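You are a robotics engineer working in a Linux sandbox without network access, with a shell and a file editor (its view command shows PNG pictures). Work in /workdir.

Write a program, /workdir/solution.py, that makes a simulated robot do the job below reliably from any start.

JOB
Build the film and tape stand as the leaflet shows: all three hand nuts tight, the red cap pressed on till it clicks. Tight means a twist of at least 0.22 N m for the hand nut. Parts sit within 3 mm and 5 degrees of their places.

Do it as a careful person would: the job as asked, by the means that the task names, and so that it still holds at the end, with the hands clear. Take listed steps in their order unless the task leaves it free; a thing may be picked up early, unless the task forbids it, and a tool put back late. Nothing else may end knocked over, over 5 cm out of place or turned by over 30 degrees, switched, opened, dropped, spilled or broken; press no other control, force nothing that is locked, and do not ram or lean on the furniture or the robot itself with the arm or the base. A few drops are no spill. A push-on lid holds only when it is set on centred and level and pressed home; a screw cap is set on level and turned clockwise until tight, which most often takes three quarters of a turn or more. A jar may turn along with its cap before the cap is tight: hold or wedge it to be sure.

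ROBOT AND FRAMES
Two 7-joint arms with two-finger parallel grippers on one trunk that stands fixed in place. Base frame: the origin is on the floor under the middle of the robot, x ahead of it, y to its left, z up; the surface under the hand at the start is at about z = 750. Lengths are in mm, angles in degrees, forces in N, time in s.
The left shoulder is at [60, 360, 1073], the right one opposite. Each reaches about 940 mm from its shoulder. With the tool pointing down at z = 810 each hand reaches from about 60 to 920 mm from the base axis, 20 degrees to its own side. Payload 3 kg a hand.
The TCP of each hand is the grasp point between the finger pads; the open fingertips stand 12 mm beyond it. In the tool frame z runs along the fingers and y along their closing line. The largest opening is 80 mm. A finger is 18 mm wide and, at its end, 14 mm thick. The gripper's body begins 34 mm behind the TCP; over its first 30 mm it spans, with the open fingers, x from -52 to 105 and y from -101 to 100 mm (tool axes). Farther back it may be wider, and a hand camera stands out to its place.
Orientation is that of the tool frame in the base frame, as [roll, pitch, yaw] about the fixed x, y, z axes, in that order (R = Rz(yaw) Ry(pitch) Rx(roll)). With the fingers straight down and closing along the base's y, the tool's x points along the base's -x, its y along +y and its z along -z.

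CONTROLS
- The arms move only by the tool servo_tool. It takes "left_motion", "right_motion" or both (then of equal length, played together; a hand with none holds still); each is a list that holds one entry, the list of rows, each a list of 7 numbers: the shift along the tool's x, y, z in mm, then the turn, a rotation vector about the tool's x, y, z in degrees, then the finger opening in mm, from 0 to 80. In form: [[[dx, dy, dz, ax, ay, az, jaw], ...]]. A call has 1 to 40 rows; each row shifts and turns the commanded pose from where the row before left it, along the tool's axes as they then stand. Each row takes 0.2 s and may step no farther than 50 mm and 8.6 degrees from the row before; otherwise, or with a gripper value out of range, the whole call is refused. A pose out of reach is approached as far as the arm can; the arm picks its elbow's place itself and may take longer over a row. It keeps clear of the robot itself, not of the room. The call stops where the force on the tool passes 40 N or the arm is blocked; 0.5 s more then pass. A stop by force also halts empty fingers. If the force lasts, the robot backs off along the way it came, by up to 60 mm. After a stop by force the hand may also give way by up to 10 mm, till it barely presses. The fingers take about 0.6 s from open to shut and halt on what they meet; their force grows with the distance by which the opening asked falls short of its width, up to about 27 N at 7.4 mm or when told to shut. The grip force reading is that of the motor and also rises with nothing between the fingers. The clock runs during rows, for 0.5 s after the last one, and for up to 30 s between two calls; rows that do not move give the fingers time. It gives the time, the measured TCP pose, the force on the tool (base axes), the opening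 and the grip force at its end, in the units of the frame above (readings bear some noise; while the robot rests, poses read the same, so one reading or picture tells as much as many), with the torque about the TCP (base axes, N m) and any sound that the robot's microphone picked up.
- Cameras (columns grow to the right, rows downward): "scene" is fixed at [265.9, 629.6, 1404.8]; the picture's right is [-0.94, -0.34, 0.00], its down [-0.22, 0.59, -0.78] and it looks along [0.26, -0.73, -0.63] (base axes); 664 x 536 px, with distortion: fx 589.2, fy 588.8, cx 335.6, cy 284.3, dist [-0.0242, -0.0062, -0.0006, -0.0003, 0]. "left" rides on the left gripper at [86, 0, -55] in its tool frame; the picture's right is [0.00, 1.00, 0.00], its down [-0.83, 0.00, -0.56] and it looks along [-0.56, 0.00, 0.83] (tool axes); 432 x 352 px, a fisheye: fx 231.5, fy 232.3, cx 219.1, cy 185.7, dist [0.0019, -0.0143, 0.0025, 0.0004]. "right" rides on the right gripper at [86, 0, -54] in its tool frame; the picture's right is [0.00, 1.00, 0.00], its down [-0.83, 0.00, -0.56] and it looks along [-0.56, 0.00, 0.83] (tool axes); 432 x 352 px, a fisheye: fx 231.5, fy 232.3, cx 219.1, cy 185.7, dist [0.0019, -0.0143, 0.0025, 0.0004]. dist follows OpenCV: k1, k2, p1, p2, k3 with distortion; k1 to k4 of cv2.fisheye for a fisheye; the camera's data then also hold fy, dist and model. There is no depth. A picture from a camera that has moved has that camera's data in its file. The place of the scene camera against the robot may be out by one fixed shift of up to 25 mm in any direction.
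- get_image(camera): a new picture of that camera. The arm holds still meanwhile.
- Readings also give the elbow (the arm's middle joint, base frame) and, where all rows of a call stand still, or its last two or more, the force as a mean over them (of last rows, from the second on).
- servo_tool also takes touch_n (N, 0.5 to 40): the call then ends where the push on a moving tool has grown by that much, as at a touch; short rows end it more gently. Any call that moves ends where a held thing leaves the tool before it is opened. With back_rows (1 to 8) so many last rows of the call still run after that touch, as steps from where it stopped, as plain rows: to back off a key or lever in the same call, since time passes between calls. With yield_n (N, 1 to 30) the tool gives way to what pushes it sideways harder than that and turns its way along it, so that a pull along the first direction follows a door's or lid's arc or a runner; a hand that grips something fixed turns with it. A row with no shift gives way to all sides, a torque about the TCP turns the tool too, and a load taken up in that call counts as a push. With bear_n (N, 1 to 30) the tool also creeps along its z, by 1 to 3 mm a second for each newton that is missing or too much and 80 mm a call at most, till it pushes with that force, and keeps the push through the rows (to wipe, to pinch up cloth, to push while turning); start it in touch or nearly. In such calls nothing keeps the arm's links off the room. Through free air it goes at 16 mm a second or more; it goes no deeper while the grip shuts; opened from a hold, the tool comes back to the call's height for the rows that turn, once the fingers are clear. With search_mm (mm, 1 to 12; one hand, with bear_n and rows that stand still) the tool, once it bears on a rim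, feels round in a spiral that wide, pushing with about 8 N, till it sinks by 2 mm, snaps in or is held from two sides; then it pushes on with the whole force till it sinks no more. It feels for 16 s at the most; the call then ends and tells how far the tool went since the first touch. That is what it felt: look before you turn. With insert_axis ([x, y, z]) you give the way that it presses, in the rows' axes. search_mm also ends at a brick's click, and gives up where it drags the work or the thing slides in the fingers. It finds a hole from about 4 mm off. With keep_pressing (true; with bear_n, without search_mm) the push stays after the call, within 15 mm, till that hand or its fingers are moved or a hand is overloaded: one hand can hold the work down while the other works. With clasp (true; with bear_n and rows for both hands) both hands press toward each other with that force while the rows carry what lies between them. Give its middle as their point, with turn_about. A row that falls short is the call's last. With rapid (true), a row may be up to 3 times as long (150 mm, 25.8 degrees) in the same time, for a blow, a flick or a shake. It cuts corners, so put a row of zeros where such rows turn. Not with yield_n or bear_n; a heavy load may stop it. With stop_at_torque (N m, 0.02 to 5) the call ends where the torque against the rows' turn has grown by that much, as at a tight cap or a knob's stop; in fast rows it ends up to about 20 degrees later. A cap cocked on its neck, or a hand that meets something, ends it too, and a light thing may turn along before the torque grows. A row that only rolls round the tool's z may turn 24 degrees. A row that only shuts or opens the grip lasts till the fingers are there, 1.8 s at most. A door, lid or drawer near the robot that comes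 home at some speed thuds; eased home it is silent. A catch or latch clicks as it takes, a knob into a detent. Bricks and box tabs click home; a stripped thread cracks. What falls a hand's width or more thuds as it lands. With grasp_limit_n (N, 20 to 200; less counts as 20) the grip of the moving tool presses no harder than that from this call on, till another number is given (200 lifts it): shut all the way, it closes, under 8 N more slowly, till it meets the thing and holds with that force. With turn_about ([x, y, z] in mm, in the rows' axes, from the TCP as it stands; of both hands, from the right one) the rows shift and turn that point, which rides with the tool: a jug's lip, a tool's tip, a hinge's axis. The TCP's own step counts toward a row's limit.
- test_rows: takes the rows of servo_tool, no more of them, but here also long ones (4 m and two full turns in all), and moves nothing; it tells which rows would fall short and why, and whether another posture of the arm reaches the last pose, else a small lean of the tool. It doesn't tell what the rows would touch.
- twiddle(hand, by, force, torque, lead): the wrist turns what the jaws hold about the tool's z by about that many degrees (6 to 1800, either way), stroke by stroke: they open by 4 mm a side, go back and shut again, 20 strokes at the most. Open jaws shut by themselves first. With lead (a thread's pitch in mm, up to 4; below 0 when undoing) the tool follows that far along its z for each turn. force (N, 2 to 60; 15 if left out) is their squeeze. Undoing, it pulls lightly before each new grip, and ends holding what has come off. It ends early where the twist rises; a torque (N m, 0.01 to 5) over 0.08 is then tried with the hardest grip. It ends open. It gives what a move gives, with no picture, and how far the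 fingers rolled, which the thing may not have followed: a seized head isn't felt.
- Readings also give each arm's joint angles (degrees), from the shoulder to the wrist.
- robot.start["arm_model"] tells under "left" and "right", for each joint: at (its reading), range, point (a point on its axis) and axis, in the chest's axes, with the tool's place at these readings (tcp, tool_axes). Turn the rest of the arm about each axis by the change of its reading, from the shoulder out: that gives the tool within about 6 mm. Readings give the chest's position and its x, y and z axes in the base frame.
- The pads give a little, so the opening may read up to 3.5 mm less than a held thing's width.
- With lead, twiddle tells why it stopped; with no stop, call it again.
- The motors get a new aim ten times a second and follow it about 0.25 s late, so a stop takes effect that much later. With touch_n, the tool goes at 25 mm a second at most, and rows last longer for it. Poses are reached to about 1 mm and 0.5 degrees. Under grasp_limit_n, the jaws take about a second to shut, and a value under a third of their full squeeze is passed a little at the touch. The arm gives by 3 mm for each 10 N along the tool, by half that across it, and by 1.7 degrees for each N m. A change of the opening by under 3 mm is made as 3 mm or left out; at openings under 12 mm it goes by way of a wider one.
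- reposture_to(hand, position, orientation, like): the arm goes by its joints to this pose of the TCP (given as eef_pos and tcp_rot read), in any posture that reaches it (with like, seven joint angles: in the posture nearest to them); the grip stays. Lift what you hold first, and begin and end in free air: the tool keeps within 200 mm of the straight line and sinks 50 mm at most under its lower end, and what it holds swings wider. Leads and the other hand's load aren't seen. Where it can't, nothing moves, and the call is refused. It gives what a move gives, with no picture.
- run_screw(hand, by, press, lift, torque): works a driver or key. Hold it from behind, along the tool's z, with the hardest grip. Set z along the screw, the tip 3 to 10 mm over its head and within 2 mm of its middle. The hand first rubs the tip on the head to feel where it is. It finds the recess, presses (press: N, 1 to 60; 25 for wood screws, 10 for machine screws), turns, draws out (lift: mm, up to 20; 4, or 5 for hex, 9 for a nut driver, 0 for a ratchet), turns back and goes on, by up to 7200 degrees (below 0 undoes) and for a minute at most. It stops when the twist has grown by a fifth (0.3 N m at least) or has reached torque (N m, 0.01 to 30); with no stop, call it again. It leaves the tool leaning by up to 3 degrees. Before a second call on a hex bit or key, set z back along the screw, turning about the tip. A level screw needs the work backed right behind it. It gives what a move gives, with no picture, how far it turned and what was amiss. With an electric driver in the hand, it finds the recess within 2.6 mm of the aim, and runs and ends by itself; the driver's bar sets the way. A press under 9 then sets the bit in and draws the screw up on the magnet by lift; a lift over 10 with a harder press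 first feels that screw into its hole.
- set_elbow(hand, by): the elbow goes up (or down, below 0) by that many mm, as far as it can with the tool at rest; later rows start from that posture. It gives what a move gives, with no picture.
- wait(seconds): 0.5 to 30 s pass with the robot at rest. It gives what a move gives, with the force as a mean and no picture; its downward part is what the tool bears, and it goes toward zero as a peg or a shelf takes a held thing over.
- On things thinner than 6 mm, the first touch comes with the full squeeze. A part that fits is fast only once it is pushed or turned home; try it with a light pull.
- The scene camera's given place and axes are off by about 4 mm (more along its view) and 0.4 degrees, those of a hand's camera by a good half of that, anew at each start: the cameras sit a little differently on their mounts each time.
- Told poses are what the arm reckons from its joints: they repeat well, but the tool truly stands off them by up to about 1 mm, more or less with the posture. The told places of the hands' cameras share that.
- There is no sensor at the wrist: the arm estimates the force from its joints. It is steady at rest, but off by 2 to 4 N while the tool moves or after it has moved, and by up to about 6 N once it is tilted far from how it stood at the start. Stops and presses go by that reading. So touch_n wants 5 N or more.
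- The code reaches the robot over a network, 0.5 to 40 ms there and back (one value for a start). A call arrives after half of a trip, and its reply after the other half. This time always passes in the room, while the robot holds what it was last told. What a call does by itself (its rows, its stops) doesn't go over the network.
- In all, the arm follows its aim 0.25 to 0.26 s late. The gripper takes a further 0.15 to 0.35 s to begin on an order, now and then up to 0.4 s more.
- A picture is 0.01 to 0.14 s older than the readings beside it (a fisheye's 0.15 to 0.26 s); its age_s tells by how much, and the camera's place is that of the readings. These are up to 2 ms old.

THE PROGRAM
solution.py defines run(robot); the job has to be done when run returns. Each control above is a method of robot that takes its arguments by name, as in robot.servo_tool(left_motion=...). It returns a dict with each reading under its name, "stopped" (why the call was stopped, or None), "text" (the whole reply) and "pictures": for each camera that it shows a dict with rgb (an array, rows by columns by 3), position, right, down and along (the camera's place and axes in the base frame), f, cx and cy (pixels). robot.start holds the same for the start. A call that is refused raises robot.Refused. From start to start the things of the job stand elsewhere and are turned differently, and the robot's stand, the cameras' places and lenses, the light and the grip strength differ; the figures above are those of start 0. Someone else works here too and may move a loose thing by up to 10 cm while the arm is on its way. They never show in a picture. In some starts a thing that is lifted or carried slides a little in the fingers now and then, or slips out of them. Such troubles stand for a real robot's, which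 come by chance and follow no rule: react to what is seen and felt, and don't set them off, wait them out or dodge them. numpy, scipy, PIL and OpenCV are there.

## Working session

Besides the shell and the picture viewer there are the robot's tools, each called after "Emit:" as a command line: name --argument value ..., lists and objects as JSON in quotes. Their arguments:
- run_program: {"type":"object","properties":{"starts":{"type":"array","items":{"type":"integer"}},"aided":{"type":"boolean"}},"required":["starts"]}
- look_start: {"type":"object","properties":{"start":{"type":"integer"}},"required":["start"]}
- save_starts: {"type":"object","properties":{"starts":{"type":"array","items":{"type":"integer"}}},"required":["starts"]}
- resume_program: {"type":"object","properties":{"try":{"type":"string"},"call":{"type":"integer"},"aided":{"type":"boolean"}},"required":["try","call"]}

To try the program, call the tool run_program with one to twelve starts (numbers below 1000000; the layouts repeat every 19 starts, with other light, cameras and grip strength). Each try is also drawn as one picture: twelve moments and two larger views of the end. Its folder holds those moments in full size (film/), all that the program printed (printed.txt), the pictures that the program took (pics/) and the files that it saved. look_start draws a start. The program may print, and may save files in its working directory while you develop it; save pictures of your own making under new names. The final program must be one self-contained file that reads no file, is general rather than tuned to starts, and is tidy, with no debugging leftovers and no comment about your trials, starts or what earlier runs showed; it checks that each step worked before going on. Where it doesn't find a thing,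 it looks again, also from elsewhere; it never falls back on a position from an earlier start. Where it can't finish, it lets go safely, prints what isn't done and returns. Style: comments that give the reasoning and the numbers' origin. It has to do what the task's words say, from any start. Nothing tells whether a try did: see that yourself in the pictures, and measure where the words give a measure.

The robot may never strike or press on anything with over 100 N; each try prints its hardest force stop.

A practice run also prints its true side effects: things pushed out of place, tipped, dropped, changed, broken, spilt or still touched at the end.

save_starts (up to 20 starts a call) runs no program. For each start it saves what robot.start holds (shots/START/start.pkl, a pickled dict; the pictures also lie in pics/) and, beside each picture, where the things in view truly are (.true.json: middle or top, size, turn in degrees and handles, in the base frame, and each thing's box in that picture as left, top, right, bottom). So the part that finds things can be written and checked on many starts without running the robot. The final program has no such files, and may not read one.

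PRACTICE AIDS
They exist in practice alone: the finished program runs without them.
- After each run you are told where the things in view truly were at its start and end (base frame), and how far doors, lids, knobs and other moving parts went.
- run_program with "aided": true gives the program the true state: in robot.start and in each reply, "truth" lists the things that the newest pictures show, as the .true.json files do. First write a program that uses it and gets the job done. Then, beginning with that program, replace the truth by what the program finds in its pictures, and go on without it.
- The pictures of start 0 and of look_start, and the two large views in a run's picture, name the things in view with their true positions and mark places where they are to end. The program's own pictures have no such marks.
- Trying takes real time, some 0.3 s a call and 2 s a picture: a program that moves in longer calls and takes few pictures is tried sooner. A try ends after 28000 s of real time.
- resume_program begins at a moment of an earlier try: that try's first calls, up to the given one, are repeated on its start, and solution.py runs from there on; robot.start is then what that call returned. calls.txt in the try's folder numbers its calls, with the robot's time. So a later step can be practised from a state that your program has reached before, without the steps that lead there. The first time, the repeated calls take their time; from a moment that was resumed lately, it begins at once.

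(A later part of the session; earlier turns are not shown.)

```bash
cd /workdir && cat src/f_hand.py src/g_plan.py
```

```text
# ---------------------------------------------------------------------------------------------
# Moving a hand
# ---------------------------------------------------------------------------------------------

@dataclass(frozen=True, eq=False)
class Pose:
    """A tool pose: fingers down, turned by yaw (not wrapped), then leaned by a level rotation vector."""
    pos: np.ndarray
    yaw: float = 0.0
    lean: np.ndarray = field(default_factory=lambda: np.zeros(3))

    @classmethod
    def of(cls, pos, axes, near_yaw):
        lean = swing(-UP, axes[:, 2])
        flat = turn(-lean) @ axes @ DOWN
        yaw = np.degrees(np.arctan2(flat[1, 0], flat[0, 0]))
        return cls(np.asarray(pos, float), near_yaw + (yaw - near_yaw + 180) % 360 - 180, lean)

    @classmethod
    def pitched(cls, pos, yaw, pitch):
        """Turned about the closing line, so that the fingertips point away from the camera's side."""
        return cls(np.asarray(pos, float), yaw, -pitch * heading(yaw + 90))

    @property
    def axes(self):
        return turn(self.lean) @ turn([0, 0, self.yaw]) @ DOWN

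    def at(self, pos):
        return Pose(np.asarray(pos, float), self.yaw, self.lean)

    def raised(self, by):
        return self.at(self.pos + by * UP)

    def at_height(self, z):
        return self.raised(z - self.pos[2])

    def toward(self, goal, share):
        return Pose(*(a + share * (b - a) for a, b in
                      ((self.pos, goal.pos), (self.yaw, goal.yaw), (self.lean, goal.lean))))

    def steps_to(self, goal, length, angle):
        """Poses along the straight way to goal, at most this far and this many degrees apart."""
        turning = np.hypot(goal.yaw - self.yaw, np.linalg.norm(goal.lean - self.lean))
        count = max(1, int(np.ceil(max(np.linalg.norm(goal.pos - self.pos) / length, turning / angle))))
        return [self.toward(goal, (k + 1) / count) for k in range(count)]

    def to_world(self, part):
        return Part(part.kind, self.pos + self.axes @ part.middle, self.axes @ part.axis)

    def to_tool(self, part):
        return Part(part.kind, (part.middle - self.pos) @ self.axes, part.axis @ self.axes)


EMPTY = 9.5     # jaws nearer than this hold no part: a post is 8 thick, and a roll's wall 12


class Hand:
    """One arm, its camera, and what it holds."""

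    def __init__(self, robot, side):
        self.robot, self.side = robot, side
        self.sign = 1 if side == 'left' else -1
        self.shoulder = np.array([60.0, 360.0 * self.sign, 1073.0])
        self.mount = np.zeros(6)
        self.wood = np.array([0.15, 0.3, 0.0])      # a first guess, until the board is seen
        self.load = None        # the held part, in tool axes
        self.clicked = False    # whether a click has been heard since this was last reset
        self.take(robot.start)
        self.aim, self.jaw = self.pose, min(80.0, self.width)

    def take(self, reply):
        """Keeps the readings of a reply."""
        pos = np.array(reply[self.side + '_eef_pos'], float)
        axes = Rotation.from_euler('xyz', reply[self.side + '_tcp_rot'], degrees=True).as_matrix()
        self.pose = Pose.of(pos, axes, self.bearing(pos) + self.sign * reply[self.side + '_joint angles'][6])
        self.width = reply[self.side + '_gripper_width']
        self.clicked |= 'snap' in str(reply.get('heard'))

    @property
    def held(self):
        return self.pose.to_world(self.load)

    def bearing(self, pos):
        return np.degrees(np.arctan2(pos[1] - self.shoulder[1], pos[0] - self.shoulder[0]))

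    def wrist(self, pose):
        """The sixth joint's middle, 207 behind the TCP and 88 toward the shoulder, and that direction."""
        along = pose.axes[:, 2]
        back = self.shoulder - pose.pos
        inward = unit(back - (back @ along) * along)
        return pose.pos - 207 * along + 88 * inward, inward

    def spare_reach(self, pose):
        """The stretched arm puts the wrist 716 from the shoulder."""
        return 716 - np.linalg.norm(self.wrist(pose)[0] - self.shoulder)

    def spare_roll(self, pose):
        """The last joint goes from -209 to 119 degrees and reads about the yaw off the arm's bearing."""
        return 164 - abs(self.sign * (pose.yaw - self.bearing(pose.pos)) + 45)

    def yaws(self, pos, step):
        """The yaws that the last joint allows at this place, with 15 degrees to spare."""
        return self.bearing(pos) - 45 * self.sign + np.arange(-149, 150, step)

    def move(self, *goals, jaw=None, step=45.0, rest=0, **options):
        """Goes straight through the goals, then rests for some rows.  Returns the last reply."""
        self.jaw = float(np.clip(self.jaw if jaw is None else jaw, 0, 80))
        rows, here = [], self.aim
        for goal in goals:
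            for there in here.steps_to(goal, step, 7.5):
                shift = (there.pos - here.pos) @ here.axes
                rotation = Rotation.from_matrix(here.axes.T @ there.axes).as_rotvec(degrees=True)
                rows.append([*map(float, shift), *map(float, rotation), self.jaw])
                here = there
        rows += [[0.0] * 6 + [self.jaw]] * max(rest, 0 if rows else 1)
        for first in range(0, len(rows), 40):
            reply = self.robot.servo_tool(**{self.side + '_motion': [rows[first:first + 40]]}, **options)
            self.take(reply)
            if reply['stopped']:
                break
        # Rows count from the commanded pose, which a stop or a press sets back to where the tool is.
        astray = np.linalg.norm(self.pose.pos - here.pos) > 2 or np.abs(self.pose.axes - here.axes).max() > 0.025
        self.aim = self.pose if reply['stopped'] or astray or 'bear_n' in options else here
        return reply

    def twiddle(self, **options):
        reply = self.robot.twiddle(hand=self.side, **options)
        self.take(reply)
        self.aim, self.jaw = self.pose, self.width
        return reply

    def look(self):
        picture = self.robot.get_image(camera=self.side)['pictures'][self.side]
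        return View(picture, self.pose.pos, self.pose.axes, self.width, self.mount, self.wood)

    def let_go(self, height, jaw):
        """Opens at least this far, gives the part time to settle, and rises to this height."""
        self.load = None
        self.move(jaw=max(self.jaw, jaw), rest=3)
        self.move(self.aim.at_height(height), step=20)

    def measure_load(self):
        """Looks how the part sits in the fingers, and returns the view.

        One view can hardly tell a slide down from a shift toward the camera or a small swing about
        the closing line.  Gravity favours the slide, so the others must fit clearly better.
        """
        held, axes = self.held, self.pose.axes
        if self.width < EMPTY:
            raise Trouble(f'the {held.kind.name} has slipped out of the fingers')
        plain_view = self.look()
        view = plain_view.squeezed((self.width + 1) / (2 * held.kind.radius)) if held.kind.soft else plain_view
        fits = []
        for sag, swung in ((0, None), (4, None), (9, None), (0, 0), (0, 10), (0, -10), (0, 25), (0, -25)):
            rotation = turn((swung or 0) * axes[:, 1])
            axis = rotation @ held.axis
            start = Part(held.kind, self.pose.pos + rotation @ (held.middle - self.pose.pos) - sag * UP, axis)
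            frame = np.c_[unit(np.cross(axes[:, 1], axis)), unit(np.cross(axis, np.cross(axes[:, 1], axis))), axis]
            spread = (0.4, 0.7, 3, 0.4, 0.4) if swung is None else (3, 1.5, 3, 1, 3)
            fit = judge([view], fit_part([view], start, spread, (7, 4, 2.5, 1.5, 1.5), frame))
            fit.evidence += 0.2 * abs(fit.evidence) + 3 if swung is None else 0
            fits.append(fit)
        best = max(fits, key=lambda fit: fit.evidence)
        if best.rating > 0.45:      # chance gives about 0.3; then the last measure stands
            self.load = self.pose.to_tool(best)
        return plain_view


# ---------------------------------------------------------------------------------------------
# Keeping clear of things
# ---------------------------------------------------------------------------------------------

# The rest of the hand as (low, high) boxes in tool axes, measured in pictures of it.
HAND_BOXES = (((-22, -101, -75), (22, 101, -34)),       # palm
              ((-26, -101, -110), (26, 101, -60)),
              ((-52, -16, -84), (-22, 16, -42)),        # cable box
              ((70, -16, -88), (112, 16, -46)),         # camera
              ((22, -12, -105), (82, 12, -66)),         # its bracket
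              ((-46, -46, -290), (46, 46, -100)),       # wrist
              ((-88, -26, -150), (88, 26, -110)))       # the grip on the wrist


def surface(part):
    """Points about 7 mm apart on a part's flanks and upper faces, with a radius that closes the gaps."""
    points = []
    for radius, low, high in part.kind.tiers:
        rings = [(radius, z) for z in np.linspace(low, high, int((high - low) / 12) + 2)]
        rings += [(r, high) for r in np.arange(radius - 9, part.kind.wall - 10 if part.kind.wall else 0, -9)]
        for r, z in rings:
            a = np.linspace(0, 2 * np.pi, int(r * 0.9) + 3, endpoint=False)
            points.append(np.c_[r * np.cos(a), r * np.sin(a), np.full(len(a), z)])
    points = part.foot + np.vstack(points) @ part.frame.T
    return np.c_[points, np.full(len(points), 1.0)]


def fixtures(base, posts, sheet):
    """Obstacle points (x, y, z, radius) of the plate, these posts and the leaflet."""
    plate = on_base(base, list(itertools.product(np.linspace(-PLATE[0], PLATE[0], 11),
                                                 np.linspace(-PLATE[1], PLATE[1], 30), [0])))
    points = [np.c_[plate, np.zeros(len(plate))]]
    for x, y, radius, height in posts:
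        post = on_base(base, [(x, y, z) for z in np.arange(height - radius, 0, -6)])
        points.append(np.c_[post, np.full(len(post), radius)])
    if sheet is not None:
        origin, across, up, _ = sheet_axes(sheet)
        grid = np.array(list(itertools.product(np.linspace(-0.5, 0.5, 31), np.linspace(0, 1, 23)))) * SHEET
        points.append(np.c_[origin + grid[:, :1] * across + grid[:, 1:] * up, np.full(len(grid), 3.0)])
    return np.vstack(points)


def box_gap(boxes, points, radii):
    low, high = np.moveaxis(np.array(boxes, float), 1, 0)
    outside = np.maximum(np.maximum(low - points[:, None], points[:, None] - high), 0)
    return (np.sqrt((outside ** 2).sum(-1)).min(1) - radii).min()


def rod_gap(start, end, radius, obstacles):
    along = end - start
    share = np.clip((obstacles[:, :3] - start) @ along / (along @ along), 0, 1)
    return (np.linalg.norm(obstacles[:, :3] - start - share[:, None] * along, axis=1) - obstacles[:, 3]).min() - radius


def clearance(hand, pose, jaw, obstacles, load=None):
    """The least distance, up to 40, of the hand, its forearm and its load from the obstacles and the board."""
    axes = pose.axes
    lowest = min((box_corners(*box) @ axes[2]).min() for box in HAND_BOXES[:4]) + pose.pos[2]
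    gaps = [40.0, lowest - TABLE_Z - BOARD]
    near = obstacles[np.linalg.norm(obstacles[:, :3] - pose.pos + 70 * axes[:, 2], axis=1) < 230]
    if len(near):
        gaps.append(box_gap((*HAND_BOXES, *finger_boxes(jaw)), (near[:, :3] - pose.pos) @ axes, near[:, 3]))
    wrist, inward = hand.wrist(pose)
    high = obstacles[obstacles[:, 2] > min(wrist[2], hand.shoulder[2]) - 120]
    if len(high):
        # The wrist's housings are about 100 thick; the elbow lies over the line to the shoulder.
        across, to_shoulder = np.cross(axes[:, 2], inward), unit(hand.shoulder - wrist)
        gaps += [rod_gap(wrist - 88 * inward, wrist, 48, high), rod_gap(wrist - 75 * across, wrist + 75 * across, 50, high),
                 rod_gap(wrist + 100 * to_shoulder, wrist + 350 * to_shoulder, 58, high)]
    if load is not None:
        part = pose.to_world(load)
        gaps.append(part.bottom - TABLE_Z - BOARD)
        if len(near):
            local = (near[:, :3] - part.middle) @ part.frame
            outside = np.c_[np.hypot(*local[:, :2].T) - part.kind.radius, abs(local[:, 2]) - part.kind.height / 2]
            gaps.append((np.linalg.norm(np.maximum(outside, 0), axis=1) - near[:, 3]).min())
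    return min(gaps)


def shaft_clearance(hand, pose, jaw, obstacles, enough=3.0):
    """The clearance on the way straight down to this pose; stops early once it is not enough."""
    gap = 40.0
    for rise in (0, 25, 50, 80, 110, 140):
        gap = min(gap, clearance(hand, pose.raised(rise), jaw, obstacles))
        if gap < enough:
            break
    return gap


def route(hand, goal, obstacles, via=()):
    """Waypoints to goal, by way of these places, that clear everything by 14.

    An empty hand keeps to the height of the higher end, as far as the arm reaches there.  A load
    rides 50 over the table and rises only where it has to, so that it cannot fall far.
    """
    start = hand.aim
    level = start.pos[2] - hand.held.bottom + TABLE_Z + 50 if hand.load else max(start.pos[2], goal.pos[2])
    floor = level if hand.load else min(start.pos[2], goal.pos[2])
    poses = [start.at_height(floor)]
    for count, place in enumerate((*via, goal.pos), 1):
        poses += poses[-1].steps_to(start.toward(goal, count / (len(via) + 1)).at(place).at_height(floor), 44, 15)

    def clear_height(pose):
        while pose.pos[2] < 1200 and clearance(hand, pose, hand.jaw, obstacles, hand.load) < 14:
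            pose = pose.raised(10)
        return pose.pos[2]

    at_ends = list(map(clear_height, poses))
    legs = [max(clear_height(a.toward(b, 0.5)), *at_ends[k:k + 2]) for k, (a, b) in enumerate(zip(poses, poses[1:]))]
    waypoints = []
    for pose, lowest in zip(poses, np.maximum([legs[0], *legs], [*legs, legs[-1]])):
        reached = [z for z in np.arange(level, lowest, -10) if hand.spare_reach(pose.at_height(z)) > 8]
        waypoints.append(pose.at_height(max(reached, default=lowest)))
    return [*waypoints, goal]


def carrying_route(hand, goal, obstacles, base):
    """The route, straight or round the plate, on which a slip would do the least harm.

    A part that drops flat on the table stays upright; one that strikes the stand tumbles.
    """
    outside = PLATE[:2] + hand.load.kind.radius + hand.load.kind.wall + 20
    start, end = (in_base(base, pose.pos) for pose in (hand.aim, goal))
    vias = [()]
    for x in (outside[0], -outside[0]):
        abreast, corner = on_base(base, [(x, end[1], 0), (x, np.sign(start[1]) * outside[1], 0)])
        vias += [(abreast,), (corner, abreast)]

    def harm(waypoints):
        total = 0.0
        for a, b in zip([hand.aim, *waypoints], waypoints):
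            part = a.toward(b, 0.5).to_world(hand.load)
            over_plate = np.all(np.abs(in_base(base, part.middle)[:2]) < PLATE[:2] + part.kind.radius)
            total += np.linalg.norm(b.pos - a.pos) * (part.bottom - TABLE_Z + 300 * over_plate)
            total += 1e6 * (min(hand.spare_reach(b), hand.spare_roll(b)) < 0)
        return total
    return min((route(hand, goal, obstacles, via) for via in vias), key=harm)


def opening(kind):
    """The jaws' opening on the way to a grip: 10 mm of play on each side."""
    return min(80.0, kind.width + (31 if kind.soft else 22))


def release(kind):
    """The jaws' opening to let go on the stand; a roll's inner finger is then close to the hub's stem."""
    return kind.width + (7 if kind.wall else 16)


def hover_over(grip, kind):
    """The pose over a grip that has the fingertips 28 over the part's top."""
    return grip.raised(kind.height - kind.grip + 40)


@dataclass(eq=False)
class Choice:
    cost: float
    hand: Hand
    pose: Pose


def strain(hand, pose):
    """A cost that keeps the arm from its stretched pose and its last joint from needless turns."""
    return 0.5 * max(0, 25 - hand.spare_reach(pose)) + 0.015 * abs(pose.yaw - hand.aim.yaw) \
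        + 0.1 * max(0, 35 - hand.spare_roll(pose))


def best_pose(hand, options, jaw, obstacles):
    """The best Choice among (cost, pose) options that the arm reaches with 4 mm of clearance, or None."""
    best = None
    options = [(cost + strain(hand, pose), pose) for cost, pose in options if hand.spare_reach(pose) >= 0]
    for cost, pose in sorted(options, key=lambda option: option[0]):
        if best is not None and cost >= best.cost:
            break
        gap = shaft_clearance(hand, pose, jaw, obstacles, 4.0)
        cost += 0.1 * max(0, 24 - gap) ** 2
        if gap >= 4 and (best is None or cost < best.cost):
            best = Choice(cost, hand, pose)
    return best


def grip_pose(part, yaw, pitch, side):
    """The tool on a part, along its axis but for the pitch; side picks a wide roll's wall."""
    kind = part.kind
    axes = part.frame @ Pose.pitched(np.zeros(3), yaw, pitch).axes
    # Pitched fingers dip a corner, 9 from their middle, and are raised by as much.
    dip = 12 * np.cos(np.radians(pitch)) + 9 * abs(np.sin(np.radians(pitch))) - 12
    height = kind.grip + (dip if kind.grip < 35 else 0)
    return Pose.of(part.foot + height * part.axis + side * kind.wall * axes[:, 1], axes, yaw)


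def choose_grip(hand, part, obstacles):
    """The best grip on a standing part.  A pitch reaches farther, but the part must then be regripped."""
    options = [(0 if pitch == 0 else 40 + abs(pitch), grip_pose(part, yaw, pitch, side))
               for pitch in (0, 8, -8, 14, -14, 20, -20, -26, -32, -38)
               for yaw in hand.yaws(part.middle, 10.6)
               for side in ((1, -1) if part.kind.wall else (1,))]
    return best_pose(hand, options, opening(part.kind), obstacles)


def choose_drag(hand, part, obstacles, fixed):
    """A fingertip on a flat part's top and the shift that frees it of the fixed obstacles, or None.

    With the jaws wide open the hand stands 47 to one side, clear of what blocks a centred grip.
    """
    spot = part.middle + UP * part.kind.height / 2 - 0.55 * part.kind.radius * heading(hand.bearing(part.middle))
    options = []
    for pitch, yaw, side in itertools.product((14, 20, -14, -20, -26, -32), hand.yaws(spot, 5.3), (47, -47)):
        pose = Pose.pitched(spot, yaw, pitch)
        options.append((0.2 * abs(pitch), pose.at(spot - pose.axes @ [9 * np.sign(pitch), side, 12])))
    touch = best_pose(hand, options, 80, obstacles)
    drags = []
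    for inward, aside in itertools.product((10, 25), (-50, -25, 25, 50)) if touch else ():
        shift = turn([0, 0, hand.bearing(spot)]) @ [-inward, aside, 0]
        moved = Part(part.kind, part.middle + shift, part.axis)
        if rod_gap(part.middle, moved.middle, part.kind.radius, obstacles) > 6 \
                and shaft_clearance(hand, touch.pose.at(touch.pose.pos + shift), 80, obstacles) > 4:
            grips = ((0, choose_grip(hand, moved, obstacles)), (25, choose_grip(hand, moved, fixed)))
            drags += [(cost + grip.cost, touch, shift) for cost, grip in grips if grip]
    return min(drags, key=lambda drag: drag[0])[1:] if drags else None


def holding_upright(load, foot, yaw):
    """The tool pose that stands the held part upright with its foot at this place."""
    axes = Pose(np.zeros(3), yaw).axes
    axes = turn(swing(axes @ load.axis, UP)) @ axes
    return Pose.of(foot - axes @ load.foot, axes, yaw)
```

```bash
cd /workdir && sed -n 1,290p src/h_job.py
```

```text
# ---------------------------------------------------------------------------------------------
# The job
# ---------------------------------------------------------------------------------------------

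TOUCH = 8.0     # a touch: safely over the 2 to 4 N by which the force reading drifts in motion
PALM = 32.0     # a post may reach this far past the TCP: the palm begins at 34

# Views of one hand's half of the table, from 245 over the plate: ahead, outward, yaw and pitch.
FIRST_VIEWS = ((110, 120, 0, -10), (110, 340, 0, -10), (-20, 340, 0, -5))
MORE_VIEWS = ((-110, 60, 0, -10), (-110, 400, 0, -10), (70, 500, 0, -10), (170, 240, 0, -15), (130, 200, -110, -10))


def on_post(base, kind, post, height):
    return Part(kind, post_point(base, post, height + kind.height / 2))


class Job:
    def __init__(self, robot):
        self.hands = [Hand(robot, 'left'), Hand(robot, 'right')]
        self.active = None      # the hand over the table; the other one is parked
        self.base = self.sheet = None
        self.loose = []         # the parts on the table
        self.done = []          # the steps that are finished
        self.overview = []      # views of the bare table, to find room for setting a part down
        self.source = None      # the pose in which the held part was taken

    # ----- what stands where -----

    def stack(self, skip_post=None):
        return [on_post(self.base, *step) for step in self.done if step[1] != skip_post]

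    def obstacles(self, skip_parts=(), skip_post=None):
        parts = [p for p in self.loose if p not in skip_parts] + self.stack(skip_post)
        posts = [post for name, post in POSTS.items() if name != skip_post]
        return np.vstack([fixtures(self.base, posts, self.sheet), *map(surface, parts)])

    def wanted(self):
        """How many parts of each kind should be on the table."""
        gone = [step[0] for step in self.done] + [hand.load.kind for hand in self.hands if hand.load]
        return {kind: kind.count - gone.count(kind) for kind in KINDS if kind.count > gone.count(kind)}

    def missing(self, kind):
        return sum(p.kind is kind for p in self.loose) < self.wanted().get(kind, 0)

    def search(self, views):
        """The loose parts that these views show."""
        stack = self.stack()

        def allowed(part, view):
            return not (np.all(np.abs(in_base(self.base, part.middle)[:2]) < PLATE[:2])
                        or hidden(stack, view.eye, part.middle[None])[0]
                        or self.sheet is not None and behind_leaflet(self.sheet, view.eye, part.middle))
        return find_parts(views, self.wanted(), allowed)

    def refresh(self, view):
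        """Notes parts that have turned up at new places in this view: someone else works here too."""
        seen = self.search([view])
        for new in seen:
            if new.rating > 0.9 and not any(overlap(new, old) and old.kind is not new.kind for old in self.loose):
                same = [old for old in self.loose if old.kind is new.kind]
                if not any(np.linalg.norm(new.middle - old.middle) < 10 for old in same):
                    unseen = [old for old in same if not any(np.linalg.norm(p.middle - old.middle) < 10 for p in seen)]
                    if self.missing(new.kind):
                        self.loose.append(new)
                    elif unseen:
                        old = min(unseen, key=lambda p: np.linalg.norm(p.middle - new.middle))
                        old.middle, old.axis = new.middle, new.axis

    def follow_base(self, hand, view):
        """Refits the base, which is loose and may creep as parts are felt onto its posts.  Tells if it fits."""
        base = track_base(view, self.base, self.done, self.loose + ([hand.held] if hand.load else []))
        self.base = self.base if base is None else base
        return base is not None

    # ----- getting about -----

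    def go(self, hand, goal):
        """Takes the hand to goal over everything in between, and lets it come to rest."""
        obstacles = self.obstacles()
        way = carrying_route(hand, goal, obstacles, self.base) if hand.load else route(hand, goal, obstacles)
        reply = hand.move(*way, step=23 if hand.load else 45, rest=2)
        if not reply['stopped'] and 2 < np.linalg.norm(hand.pose.pos - goal.pos) < 25:
            reply = hand.move(goal, rest=2)
        if reply['stopped'] or np.linalg.norm(hand.pose.pos - goal.pos) > 6:
            raise Trouble(f'the {hand.side} hand did not get through: {reply["stopped"] or "out of reach"}')

    def park(self, hand):
        self.go(hand, Pose(np.array([400, self.base[1] + 430 * hand.sign, 1070])))

    def travel(self, hand, goal, jaw=None):
        """Takes the hand to goal, once the other one is out of its way."""
        if self.active is not hand:
            self.park(self.active)
            self.active = hand
        hand.jaw = hand.jaw if jaw is None else jaw
        self.go(hand, goal)

    def look_from(self, hand, pos, yaw, pitch=0):
        """A view from this place, or from the nearest one that the arm reaches with room to spare."""
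        pose, obstacles = Pose.pitched(pos, yaw, pitch), self.obstacles()
        for _ in range(60):
            if hand.spare_reach(pose) < 10:
                pose = pose.at(pose.pos - 10 * heading(hand.bearing(pose.pos)))
            elif clearance(hand, pose, 80, obstacles, hand.load) < 12:
                pose = pose.raised(10)
            else:
                break
        self.travel(hand, pose, jaw=None if hand.load else 80)
        return hand.look()

    # ----- looking round -----

    def find_base(self):
        left, right = self.hands
        right.move(Pose(np.array([400.0, -430.0, 1070.0])))
        self.active = left
        views = []
        for x, y in ((420, 60), (420, -130), (560, 200), (330, 0)):
            left.move(Pose(np.array([x, y, 1090.0])), jaw=80, rest=2)
            views.append(left.look())
            self.base = rough_base(views)
            if self.base is not None:
                return
        raise Trouble('the blue base is not in sight')

    def calibrate_hand(self, hand):
        """Circles the base 60 over its tallest post, with the camera on every side that the wrist allows."""
        views = [self.look_from(hand, self.base[:3] + 220 * UP - back * heading(yaw * hand.sign), yaw * hand.sign, pitch)
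                 for yaw, pitch, back in ((60, 0, 100), (0, 0, 100), (-70, 10, 150), (-140, -20, 0),
                                          (-70, -10, 45), (0, -15, 20))]
        rough = rough_base(views)
        base, mount, support = calibrate(views, self.base if rough is None else rough)
        if support < 0.6:
            raise Trouble('the base does not look as it should')
        self.base, hand.mount, hand.wood = base, mount, wood_tint(views, base)
        for view in views:
            view.set_wood(hand.wood)
        self.overview += views

    def side_views(self, hand, places):
        return [self.look_from(hand, self.base[:3] + [x, y * hand.sign, 245], yaw * hand.sign, pitch)
                for x, y, yaw, pitch in places]

    def begin(self):
        self.find_base()
        views = []
        for hand in self.hands:
            self.calibrate_hand(hand)
            views += self.side_views(hand, FIRST_VIEWS)
        self.sheet = find_leaflet(views, self.base)
        self.loose = self.search(views)
        if any(map(self.missing, KINDS)):
            self.survey()

    def survey(self):
        """Looks over the whole table anew, and from elsewhere too if a part is still missing."""
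        views = []
        for places in (FIRST_VIEWS, MORE_VIEWS):
            for hand in sorted(self.hands, key=lambda hand: hand is not self.active):
                views += self.side_views(hand, places)
            self.loose = self.search(views)
            if not any(map(self.missing, KINDS)):
                break

    def refind_base(self, hand):
        """Finds the base again after it has been moved farther than one close view can follow."""
        views = [self.look_from(hand, self.base[:3] + [-130, y, 290], 0, -10) for y in (90, -90)]
        rough = rough_base(views)
        self.base = self.base if rough is None else rough
        if not any([self.follow_base(hand, view) for view in views]):
            raise Trouble('the base is no longer where it was')

    # ----- taking a part -----

    def choose_place(self, hand, load, step, tried=()):
        """The best pose in which this hand holds the load home on its post, or None.

        The camera's errors turn with the hand, so after a miss a yaw far from those tried is best.
        """
        kind, post, height = step
        foot = post_point(self.base, post, max(height, POSTS[post][3] - PALM - kind.grip))
        options = [(sum(0.3 * max(0, 70 - abs(yaw - old)) for old in tried), holding_upright(load, foot, yaw))
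                   for yaw in hand.yaws(foot, 10.6)]
        return best_pose(hand, options, release(kind), self.obstacles(skip_post=post))

    def choose_hand(self, part, step, skip_parts=()):
        """The best grip of either hand; one that cannot also reach the post has to pass the part on."""
        choices = []
        for hand in self.hands:
            choice = choose_grip(hand, part, self.obstacles(skip_parts=(part, *skip_parts)))
            if choice:
                choice.cost += 3 * (hand is not self.active) - 0.02 * hand.sign * (part.middle[1] - self.base[1])
                if step:
                    place = self.choose_place(hand, grip_pose(part, 0, 0, 1).to_tool(part), step)
                    choice.cost += min(place.cost, 30) if place else 45
                choices.append(choice)
        return min(choices, key=lambda choice: choice.cost, default=None)

    def make_way(self, part):
        """For a part that no hand can grip: moves one of the fewest neighbours aside, or else draws it nearer."""
        near = sorted(self.loose, key=lambda p: np.linalg.norm(p.middle - part.middle))[1:6]
        hand = min(self.hands, key=lambda hand: np.linalg.norm(hand.shoulder - part.middle))
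        fixed = self.obstacles(skip_parts=self.loose)
        cornered = part.kind is PAD and not choose_grip(hand, part, fixed)
        for group in (g for count in range(4) for g in itertools.combinations(near, count)):
            drag = cornered and choose_drag(hand, part, self.obstacles(skip_parts=(part, *group)), fixed)
            if drag and not group:
                return self.drag(part, *drag)
            if drag or group and self.choose_hand(part, None, group):
                for other in group:
                    if self.choose_hand(other, None):
                        return self.set_down(self.pick(other, None), away=True)
        raise Trouble(f'no hand gets at the {part.kind.name}')

    def drag(self, part, touch, shift):
        """Slides the rubber pad over the table under a fingertip that presses with about 4 N."""
        hand, planned = touch.hand, part.middle
        self.travel(hand, touch.pose.raised(40), jaw=80)
        self.locate(hand, part, [])
        if np.linalg.norm(part.middle - planned) < 8:
            hand.move(touch.pose.at(touch.pose.pos + part.middle - planned).raised(8), step=8, rest=1)
            hand.move(hand.aim.raised(-13), step=1.5, touch_n=TOUCH - 2)
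            pressed = hand.aim.raised(-1.5)
            hand.move(pressed, pressed.at(pressed.pos + shift), step=3, rest=1)
            hand.move(hand.aim.raised(40), step=10)
            part.middle = part.middle + shift

    def locate(self, hand, part, views):
        """Looks at the part below the hand and refits it, also to the last view.  Returns the views used."""
        kind, before, view = part.kind, part.middle, hand.look()
        self.refresh(view)
        moved = part.middle is not before
        views = [view] + ([] if moved else views[:1])
        # One view tells the height poorly, so the height found before is kept close.
        lean = 1 if kind.radius < 20 else 5
        fit = fit_part(views, slide(view, part, 6), (3, 3, 3 if moved else 1, lean, lean), (5, 3, 2, 1.5))
        if fit.tilt < 3:    # on the board's edge a part leans by 4 degrees or more
            fit = fit_part(views, Part(kind, fit.middle), (3, 3, 1, 0.01, 0.01), (2, 1.5))
        if judge([view], fit).rating < 0.62:
            raise Trouble(f'the {kind.name} is no longer where it was')
        part.middle, part.axis = fit.middle, fit.axis
        return views

    def approach(self, part, step):
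        """Brings a hand over the part and looks, until the picture agrees with the planned grip."""
        views = []
        for _ in range(10):
            choice = self.choose_hand(part, step)
            if choice is None:
                self.make_way(part)
                views = []
                continue
            hand, hover = choice.hand, hover_over(choice.pose, part.kind)
            if views and hand is self.active and len(hand.aim.steps_to(hover, 7, 12)) == 1:
                return hand, choice.pose
            views = views if hand is self.active else []
            self.travel(hand, hover, jaw=opening(part.kind))
            views = self.locate(hand, part, views)
        raise Trouble(f'no steady look at the {part.kind.name}')

    def grasp(self, hand, part, grip):
        """Comes down round the part and grips it; the soft pad as lightly as the jaws can hold."""
        kind = part.kind
        hand.move(hover_over(grip, kind), jaw=opening(kind))
        hand.move(grip, step=5, rest=1, touch_n=TOUCH)
        if np.linalg.norm(hand.pose.pos - grip.pos) > 4:
            raise Trouble(f'the fingers met something on the way to the {kind.name}')
        hand.move(jaw=0, grasp_limit_n=20 if kind.soft else 200)
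        if abs(hand.width - kind.width) > 4:
            hand.move(jaw=opening(kind))
            raise Trouble(f'the jaws missed the {kind.name}')
        hand.load = hand.pose.to_tool(part)
        hand.load.middle[1] = np.sign(hand.load.middle[1]) * kind.wall      # the jaws have centred it

    def pick(self, part, step):
        """Grips and lifts the part.  Returns the hand."""
        hand, self.source = self.approach(part, step)
        self.grasp(hand, part, self.source)
        self.loose.remove(part)
        stopped = hand.move(hover_over(self.source, part.kind).raised(10), step=15, rest=2)['stopped']
        hand.measure_load()
        if stopped:
            raise Trouble(f'the {part.kind.name} did not come up')
        return hand

    # ----- setting a part down -----

    def plain(self, spot, radius):
        """Whether the table is bare wood round this spot, with no edge or step."""
        ring = np.array([spot + r * heading(a) for r in np.linspace(0, radius, 5) for a in range(0, 360, 20)])
```

```bash
cd /workdir && sed -n 290,560p src/h_job.py; cat dev/debug_tail.py dev/build.py
```

```text
        ring = np.array([spot + r * heading(a) for r in np.linspace(0, radius, 5) for a in range(0, 360, 20)])
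        for view in self.overview:
            pixels = view.project(ring)
            if view.shows(pixels).all() and view.read(view.colour('wood'), pixels).min() > 0.5:
                return True
        return False

    def set_down(self, hand, away=False):
        """Stands the held part on the free table before the base; away keeps it far from the posts.

        Where there is no room, it goes back to where it came from.
        """
        kind, obstacles = hand.load.kind, self.obstacles()
        options = []
        for gap, y in itertools.product((45, 85, 125), range(-280, 281, 40)):
            spot = on_base(self.base, [-PLATE[0] - gap - kind.radius, y, TABLE_Z - PLATE_Z])
            room = (np.linalg.norm(obstacles[:, :2] - spot[:2], axis=1)).min() - kind.radius
            if room > 35 and self.plain(spot, kind.radius + 8):
                cost = (-0.2 * gap - 0.1 * y * hand.sign if away else 0.03 * abs(y)) + 0.3 * max(0, 90 - room)
                options += [(cost, holding_upright(hand.load, spot, yaw)) for yaw in hand.yaws(spot, 21)]
        choice = best_pose(hand, options, opening(kind), obstacles)
        rest = choice.pose if choice else self.source
        self.travel(hand, rest.raised(25))
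        foot = rest.to_world(hand.load).foot
        hand.measure_load()
        if choice:
            rest = holding_upright(hand.load, foot, rest.yaw)
        hand.move(rest.raised(9), step=10)
        hand.move(rest.raised(-3), step=1.5, touch_n=TOUCH - 2)
        self.loose.append(hand.held)
        hand.let_go(hover_over(hand.aim, kind).pos[2], opening(kind))

    def fetch(self, step):
        """Returns a hand that holds a part for this step nearly upright and can reach its post."""
        kind = step[0]
        for _ in range(4):
            parts = [p for p in self.loose if p.kind is kind]
            if not parts:
                raise Trouble(f'no {kind.name} is in sight')
            costs = [getattr(self.choose_hand(p, step), 'cost', 1e3) for p in parts]
            hand = self.pick(parts[int(np.argmin(costs))], step)
            if angle_between(hand.load.axis, -UP) < 6 and self.choose_place(hand, hand.load, step):
                return hand
            self.set_down(hand)
        raise Trouble(f'no good grip on the {kind.name}')

    # ----- putting a part on its post -----

    def foot_height(self, hand):
        return hand.held.foot[2] - self.base[2]

    def off_post(self, hand, post):
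        return np.linalg.norm((hand.held.foot - post_point(self.base, post, 0))[:2])

    def centre_pad(self, hand):
        """Brings the pad's bore right over the post's tip.  Tells if it did.

        The grip pinches the soft bore, so the pad goes on only as it is let go, and tips off if it
        is a millimetre out.  Centred, it takes the bevelled tip in and lies 0.8 lower than beside it.
        """
        over = hand.aim

        def touch(aside):
            hand.move(hand.aim.at_height(over.pos[2]), over.at(over.pos + aside * over.axes[:, 1]), rest=1)
            hand.move(hand.aim.raised(-11), step=1, touch_n=TOUCH - 2)
            return hand.pose.pos[2]

        left, right = touch(3.5), touch(-3.5)
        level = abs(left - right) < 0.45        # otherwise the bore lies toward the lower side
        dip = (np.mean([left, right]) if level else max(left, right)) - 0.6
        for _ in range(3):
            if touch(0 if level else 1.5 * np.sign(right - left)) > dip:
                hand.move(rest=3, bear_n=TOUCH, search_mm=3)
            if hand.pose.pos[2] <= dip:
                hand.measure_load()     # pushed far beside its bore, it sinks too, by swinging in the fingers
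                return hand.held.tilt < 6
        return False

    def lower(self, hand, step):
        """Lowers the held part along its post as far as it goes, or as the palm allows.  Tells if it got there.

        It can catch on the post's tip and on ledges in its bore; there it is felt free.
        """
        kind, post, height = step
        # A nut meets its thread 7 over its place, and the cap its catch 2 over it.
        seat = height + {NUT: 7, CAP: 2}.get(kind, 0)

        def short(margin):      # where the palm stops it, a part slides on by itself
            return min(self.foot_height(hand) - seat + margin, hand.pose.pos[2] - self.base[2] - POSTS[post][3] + PALM)

        for _ in range(6):
            hand.move(hand.aim.raised(-short(3)), step=3, touch_n=TOUCH)
            if short(0) > 3:    # it may just have slid in the fingers, and feeling round would then drag the base
                self.follow_base(hand, hand.measure_load())
            if short(0) <= 3:
                return True
            caught = hand.pose.pos[2]
            if self.off_post(hand, post) < 4:
                hand.move(rest=3, bear_n=TOUCH, search_mm=4)
            if self.off_post(hand, post) > 4 or hand.pose.pos[2] > caught - 1.5:
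                break
            if short(0) <= 3:
                return True
        return False

    def put_on(self, hand, step):
        """Threads the held part on its post."""
        kind, post, _ = step
        top, tried = POSTS[post][3], []
        for _ in range(4):
            choice = self.choose_place(hand, hand.load, step, tried)
            if choice is None or angle_between(hand.load.axis, -UP) > 8:
                break
            self.travel(hand, holding_upright(hand.load, post_point(self.base, post, top + 16), choice.pose.yaw))
            if not self.follow_base(hand, hand.measure_load()):
                self.refind_base(hand)
                continue
            hand.move(holding_upright(hand.load, post_point(self.base, post, top + 5), choice.pose.yaw), step=8, rest=1)
            if self.centre_pad(hand) if kind is PAD else self.lower(hand, step):
                return
            hand.move(hand.aim.raised(self.base[2] + top + 16 - hand.held.bottom), step=10)
            tried.append(choice.pose.yaw)
        raise Trouble(f'the {kind.name} does not go on its post')

    def regrip(self, step, rise):
        """Takes hold of a part that hangs on its post this far over its place, and works it down."""
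        kind, post, height = step
        part = on_post(self.base, kind, post, height + rise)
        load = grip_pose(part, 0, 0, 1).to_tool(part)
        choices = [self.choose_place(hand, load, (kind, post, height + rise)) for hand in self.hands]
        choice = min(filter(None, choices), key=lambda c: c.cost + 3 * (c.hand is not self.active), default=None)
        if choice is None or height + rise + kind.grip < POSTS[post][3] - PALM:
            raise Trouble(f'no hand gets at the {kind.name} on its post')
        self.travel(choice.hand, choice.pose.at_height(self.base[2] + POSTS[post][3] + 40), jaw=opening(kind))
        self.grasp(choice.hand, part, choice.pose)
        self.lower(choice.hand, step)

    def leave_post(self, hand, step):
        """Lets go and rises clear of part and post."""
        kind, post, _ = step
        top = max(hand.pose.pos[2] + kind.height - kind.grip, self.base[2] + POSTS[post][3])
        hand.let_go(top + 40, release(kind))

    def press_cap(self, hand, step):
        """Presses the cap ever harder with the shut fingertips until it clicks: 5 to about 25 N by the job's text.

        In the grip it would slide up at about 22 N.
        """
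        kind, post, height = step
        over = hand.aim.at(post_point(self.base, post, height + kind.height + 22))
        hand.move(jaw=0)
        hand.move(over, step=10, rest=1)
        hand.move(over.raised(-12), step=2, touch_n=TOUCH)
        for force in (13, 20, 26, 30):
            if not hand.clicked:
                hand.move(rest=6, bear_n=force)
        hand.move(over.raised(25), step=10)
        return hand.clicked

    def tighten(self, hand):
        """Runs the nut down its 1.25 mm thread, about six turns, to a twist well over the 0.22 N m asked."""
        for _ in range(5):
            stopped = hand.twiddle(by=1800, force=20, lead=1.25, torque=0.3)['stopped']
            if stopped:
                return 'twist' in stopped
        return False

    def height_on_post(self, step):
        """Looks at the post from up to three sides; returns how far over its place the part sits, or None."""
        kind, post, height = step
        hand, top = self.active, POSTS[post][3]
        over = post_point(self.base, post, max(top, height + kind.height) + 40)
        for yaw in (hand.aim.yaw, *hand.bearing(over) + hand.sign * np.array([40, -60])):
            view = self.look_from(hand, over - 60 * heading(yaw), yaw)
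            self.follow_base(hand, view)
            parts = [judge([view], on_post(self.base, kind, post, z)) for z in np.arange(height, top + 3, 2.0)]
            best = judge([view], fit_part([view], max(parts, key=lambda p: p.evidence), (0.4, 0.4, 4, 0.5, 0.5)))
            rise = best.foot[2] - self.base[2] - height
            # A part rates 0.8 to 1.2 and a bare post up to 0.4, or 0.6 where the leaflet's print lies behind its tip.
            if best.rating > (0.6 if rise < 3 else 0.75):
                return rise
        return None

    # ----- the steps -----

    def free_hand(self, step):
        """After trouble: lets a held part go where it is safe, on its post or on the table."""
        hand, (kind, post, _) = self.active, step
        hand.move(rest=3)
        if hand.load and hand.width > EMPTY:
            threaded = self.off_post(hand, post) < 4 and self.foot_height(hand) < POSTS[post][3] - 4
            if not (threaded and hand.load.kind is kind):
                self.set_down(hand)
                return
        hand.let_go(max(hand.pose.pos[2], self.base[2] + 200), release(kind))

    def work(self, step, rise):
        """Puts the step's part on, or works it down if it hangs by this rise.  Tells if it was made fast."""
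        kind = step[0]
        if rise is None:
            self.put_on(self.fetch(step), step)
        else:
            self.regrip(step, rise)
        tight = kind is not NUT or self.tighten(self.active)
        self.leave_post(self.active, step)
        return self.press_cap(self.active, step) if kind is CAP else tight

    def mount(self, step):
        """One step of the leaflet.  A look at the post decides whether it is done, or where to take it up again."""
        kind = step[0]
        rise, troubled, fast = None, False, kind not in (NUT, CAP)
        for hand in self.hands:
            hand.clicked = False
        for attempt in range(7):
            try:
                if troubled:
                    self.free_hand(step)
                    troubled = False
                if attempt:
                    rise = self.height_on_post(step)
                if fast and rise is not None and rise < 3:      # the job's 3 mm; parts that are home read up to 1.6
                    return
                if rise is None and (attempt or self.missing(kind)):
                    self.survey()
                    if attempt and self.missing(kind):      # its twin must not go on top of it
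                        raise Trouble(f'a {kind.name} is lost')
                fast = self.work(step, rise)
            except Trouble as trouble:
                print(trouble)
                troubled = True
        raise Trouble(f'the {kind.name} is not home on its post')

    def build(self):
        self.begin()
        for step in STEPS[len(self.done):]:
            self.mount(step)
            self.done.append(step)
        self.park(self.active)

    def give_up(self):
        """Sets down what is still held, on the free table or else right below, and rises."""
        hand = self.active
        if hand is not None and hand.load:
            try:
                self.free_hand(STEPS[len(self.done)])
            except Trouble:
                hand.move(hand.aim.raised(TABLE_Z - hand.held.foot[2]), step=4, touch_n=TOUCH)
                hand.let_go(PLATE_Z + 200, opening(hand.load.kind))


def run(robot):
    job = Job(robot)
    try:
        job.build()
    except (Trouble, robot.Refused) as trouble:
        job.give_up()
        print(f'stopped, as {trouble}; not done:')
        for kind, post, _ in STEPS[len(job.done):]:
            print(f'  the {kind.name} on the {post} post')


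# ======== DEV ONLY ========
import pickle as _pk, time as _tm, traceback as _tb, os as _os
np.set_printoptions(precision=1, suppress=True, linewidth=220)
_J=[0];_LOG=[];_S=[0];_T=[0,0];_N=[0]
_pr=print
def print(*a,**k):
    with open('log.txt','a') as f: _pr(*a,file=f)
    if a and (isinstance(a[0],Exception) or str(a[0]).startswith(('END','stopped','!'))): _pr(f'[{len(_J[0].done)}]',*a)
def _f(p): return f'{p.kind.name} m={p.middle} ax={np.round(p.axis*57.3,1)[:2]} r={p.rating:.2f}'
_mv=Hand.move
def _move(self,*g,**o):
    r=_mv(self,*g,**o);_T[0]=r['time_s']
    if o.get('touch_n') or o.get('bear_n') or r['stopped'] or r.get('heard') or not g:
        print(f"    {self.side[0]} t={r['time_s']:.0f} c{_N[0]} {'touch' if o.get('touch_n') else 'search' if o.get('search_mm') else 'bear' if o.get('bear_n') else 'move' if g else 'jaw'} {self.pose.pos} y{self.pose.yaw:.0f} F{np.array(r[self.side+'_force'])} w{self.width} g{r[self.side+'_gripper_force']}",(r['stopped'] or '')[-60:],r.get('heard') or '')
    return r
Hand.move=_move
_tw=Hand.twiddle
def _twid(self,**o):
    r=_tw(self,**o);print(f"    twiddle t={r['time_s']:.0f} c{_N[0]}",self.pose.pos,r.get('fingers rolled'),r.get('strokes'),r[self.side+'_wrist_torque'],r['stopped'],r.get('heard') or '');return r
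Hand.twiddle=_twid
_lk=Hand.look
def _look(self):
    v=_lk(self);v.n=len(_LOG)
    _LOG.append(dict(side=self.side,pic=v.picture,pos=v.tcp,R=v.axes,jaw=self.width,mount=self.mount,wood=self.wood,base=_J[0].base,done=len(_J[0].done),call=_N[0],
        load=self.load and (self.load.kind.name,self.load.middle.copy(),self.load.axis.copy()),truth=getattr(self.robot,'last_truth',None)))
    return v
Hand.look=_look
_ini=Job.__init__
def _init(s,r): _ini(s,r);_J[0]=s
Job.__init__=_init
def _wrap(name,show,Job=Job):
    f=getattr(Job,name)
    def g(self,*a,**k):
        r=f(self,*a,**k);show(self,r,*a);return r
    setattr(Job,name,g)
_wrap('begin',lambda j,r:print('BEGIN',j.base,[h.mount for h in j.hands],j.sheet,len(j.loose),'c',_N[0]))
_wrap('survey',lambda j,r:print('SURVEY',len(j.loose),'of',sum(j.wanted().values()),[k.name for k in KINDS if j.missing(k)],'\n   ',[(p.kind.name,*p.middle.round().astype(int).tolist()) for p in j.loose]))
_wrap('approach',lambda j,r,p,s:print(f'  grip v{len(_LOG)-1} {r[0].side} {_f(p)} tcp={r[1].pos} yaw={r[1].yaw:.0f} lean={r[1].lean[:2]} spare={r[0].spare_reach(r[1]):.0f}'))
_wrap('measure_load',lambda h,v:print(f'  load v{v.n} foot={h.load.foot} ax={np.round(h.load.axis*57.3,1)[:2]} r={judge([v],h.held).rating:.2f}'),Hand)
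_wrap('follow_base',lambda j,r,h,v:print(f'  base v{v.n}',j.base.round(1),'' if r else 'LOST'))
_wrap('height_on_post',lambda j,r,s:print('RISE',r and round(r,1)))
_wrap('set_down',lambda j,r,h:print('SETDOWN',_f(j.loose[-1])))
_mt=Job.mount
def _mount(self,step,*a):
    print(f'STEP {len(self.done)} {step[0].name} {step[1]} t={_T[0]:.0f} c{_N[0]} cpu={_tm.process_time():.0f} resume@{_S[0]}');_save(self);return _mt(self,step,*a)
Job.mount=_mount
def _save(j):
    if not _os.path.exists('overview.pkl'): _pk.dump([(v.picture,v.tcp,v.axes,80,np.zeros(6),v.wood) for v in j.overview],open('overview.pkl','wb'))
    _pk.dump(dict(base=j.base,h=[(h.mount,h.wood,j.base,h.jaw) for h in j.hands],act=j.hands.index(j.active),sheet=j.sheet,n=len(j.done),
        loose=[(p.kind.name,p.middle,p.axis) for p in j.loose]),open(f'state{_S[0]}.pkl','wb'))
def _restore(j,run,call):
    d=_pk.load(open(f'/workdir/runs/{run}/state{call}.pkl','rb'));K={k.name:k for k in KINDS};_N[0]=_S[0]=call
    for h,v in zip(j.hands,d['h']): h.mount,h.wood,j.base,h.jaw=v
    j.active=j.hands[d['act']];j.sheet=d['sheet'];j.done=list(STEPS[:d['n']]);j.loose=[Part(K[n],m,a) for n,m,a in d['loose']]
    j.overview=[View(*v) for v in _pk.load(open(f'/workdir/runs/{run}/overview.pkl','rb'))]
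class _Rob:
    def __init__(s,r): s._r=r
    def __getattr__(s,n):
        a=getattr(s._r,n)
        if n in('servo_tool','get_image','twiddle','test_rows','wait','reposture_to','set_elbow'):
            def f(**k):
                _N[0]+=1;r=a(**k)
                if n!='get_image': _S[0]=_N[0]
                if n=='get_image': s.last_truth=r.get('truth')
                return r
            return f
        return a
_run=run
def run(robot):
    try: _run(_Rob(robot))
    except Exception: _tb.print_exc(file=__import__('sys').stdout)
    finally: _pk.dump(_LOG,open('views.pkl','wb'));print('END t',_T[0],'calls',_N[0],'pics',len(_LOG),'cpu',round(_tm.process_time()))
import glob,sys
src=''.join(open(f).read() for f in sorted(glob.glob('/workdir/src/*.py')))
if 'final' not in sys.argv: src+=open('/workdir/dev/debug_tail.py').read()
for extra in sys.argv[1:]:
    if extra.endswith('.py'): src+=open(extra).read()
    if '@' in extra:
        run,call=extra.split('@');src+=f'\nJob.begin=lambda j:_restore(j,"{run}",{call})\n'
    if extra.startswith('n='): src+=f'\nSTEPS=STEPS[:{extra[2:]}]\n'
open('/workdir/solution.py','w').write(src);compile(src,'s','exec');print(src.count('\n'),'lines')
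```

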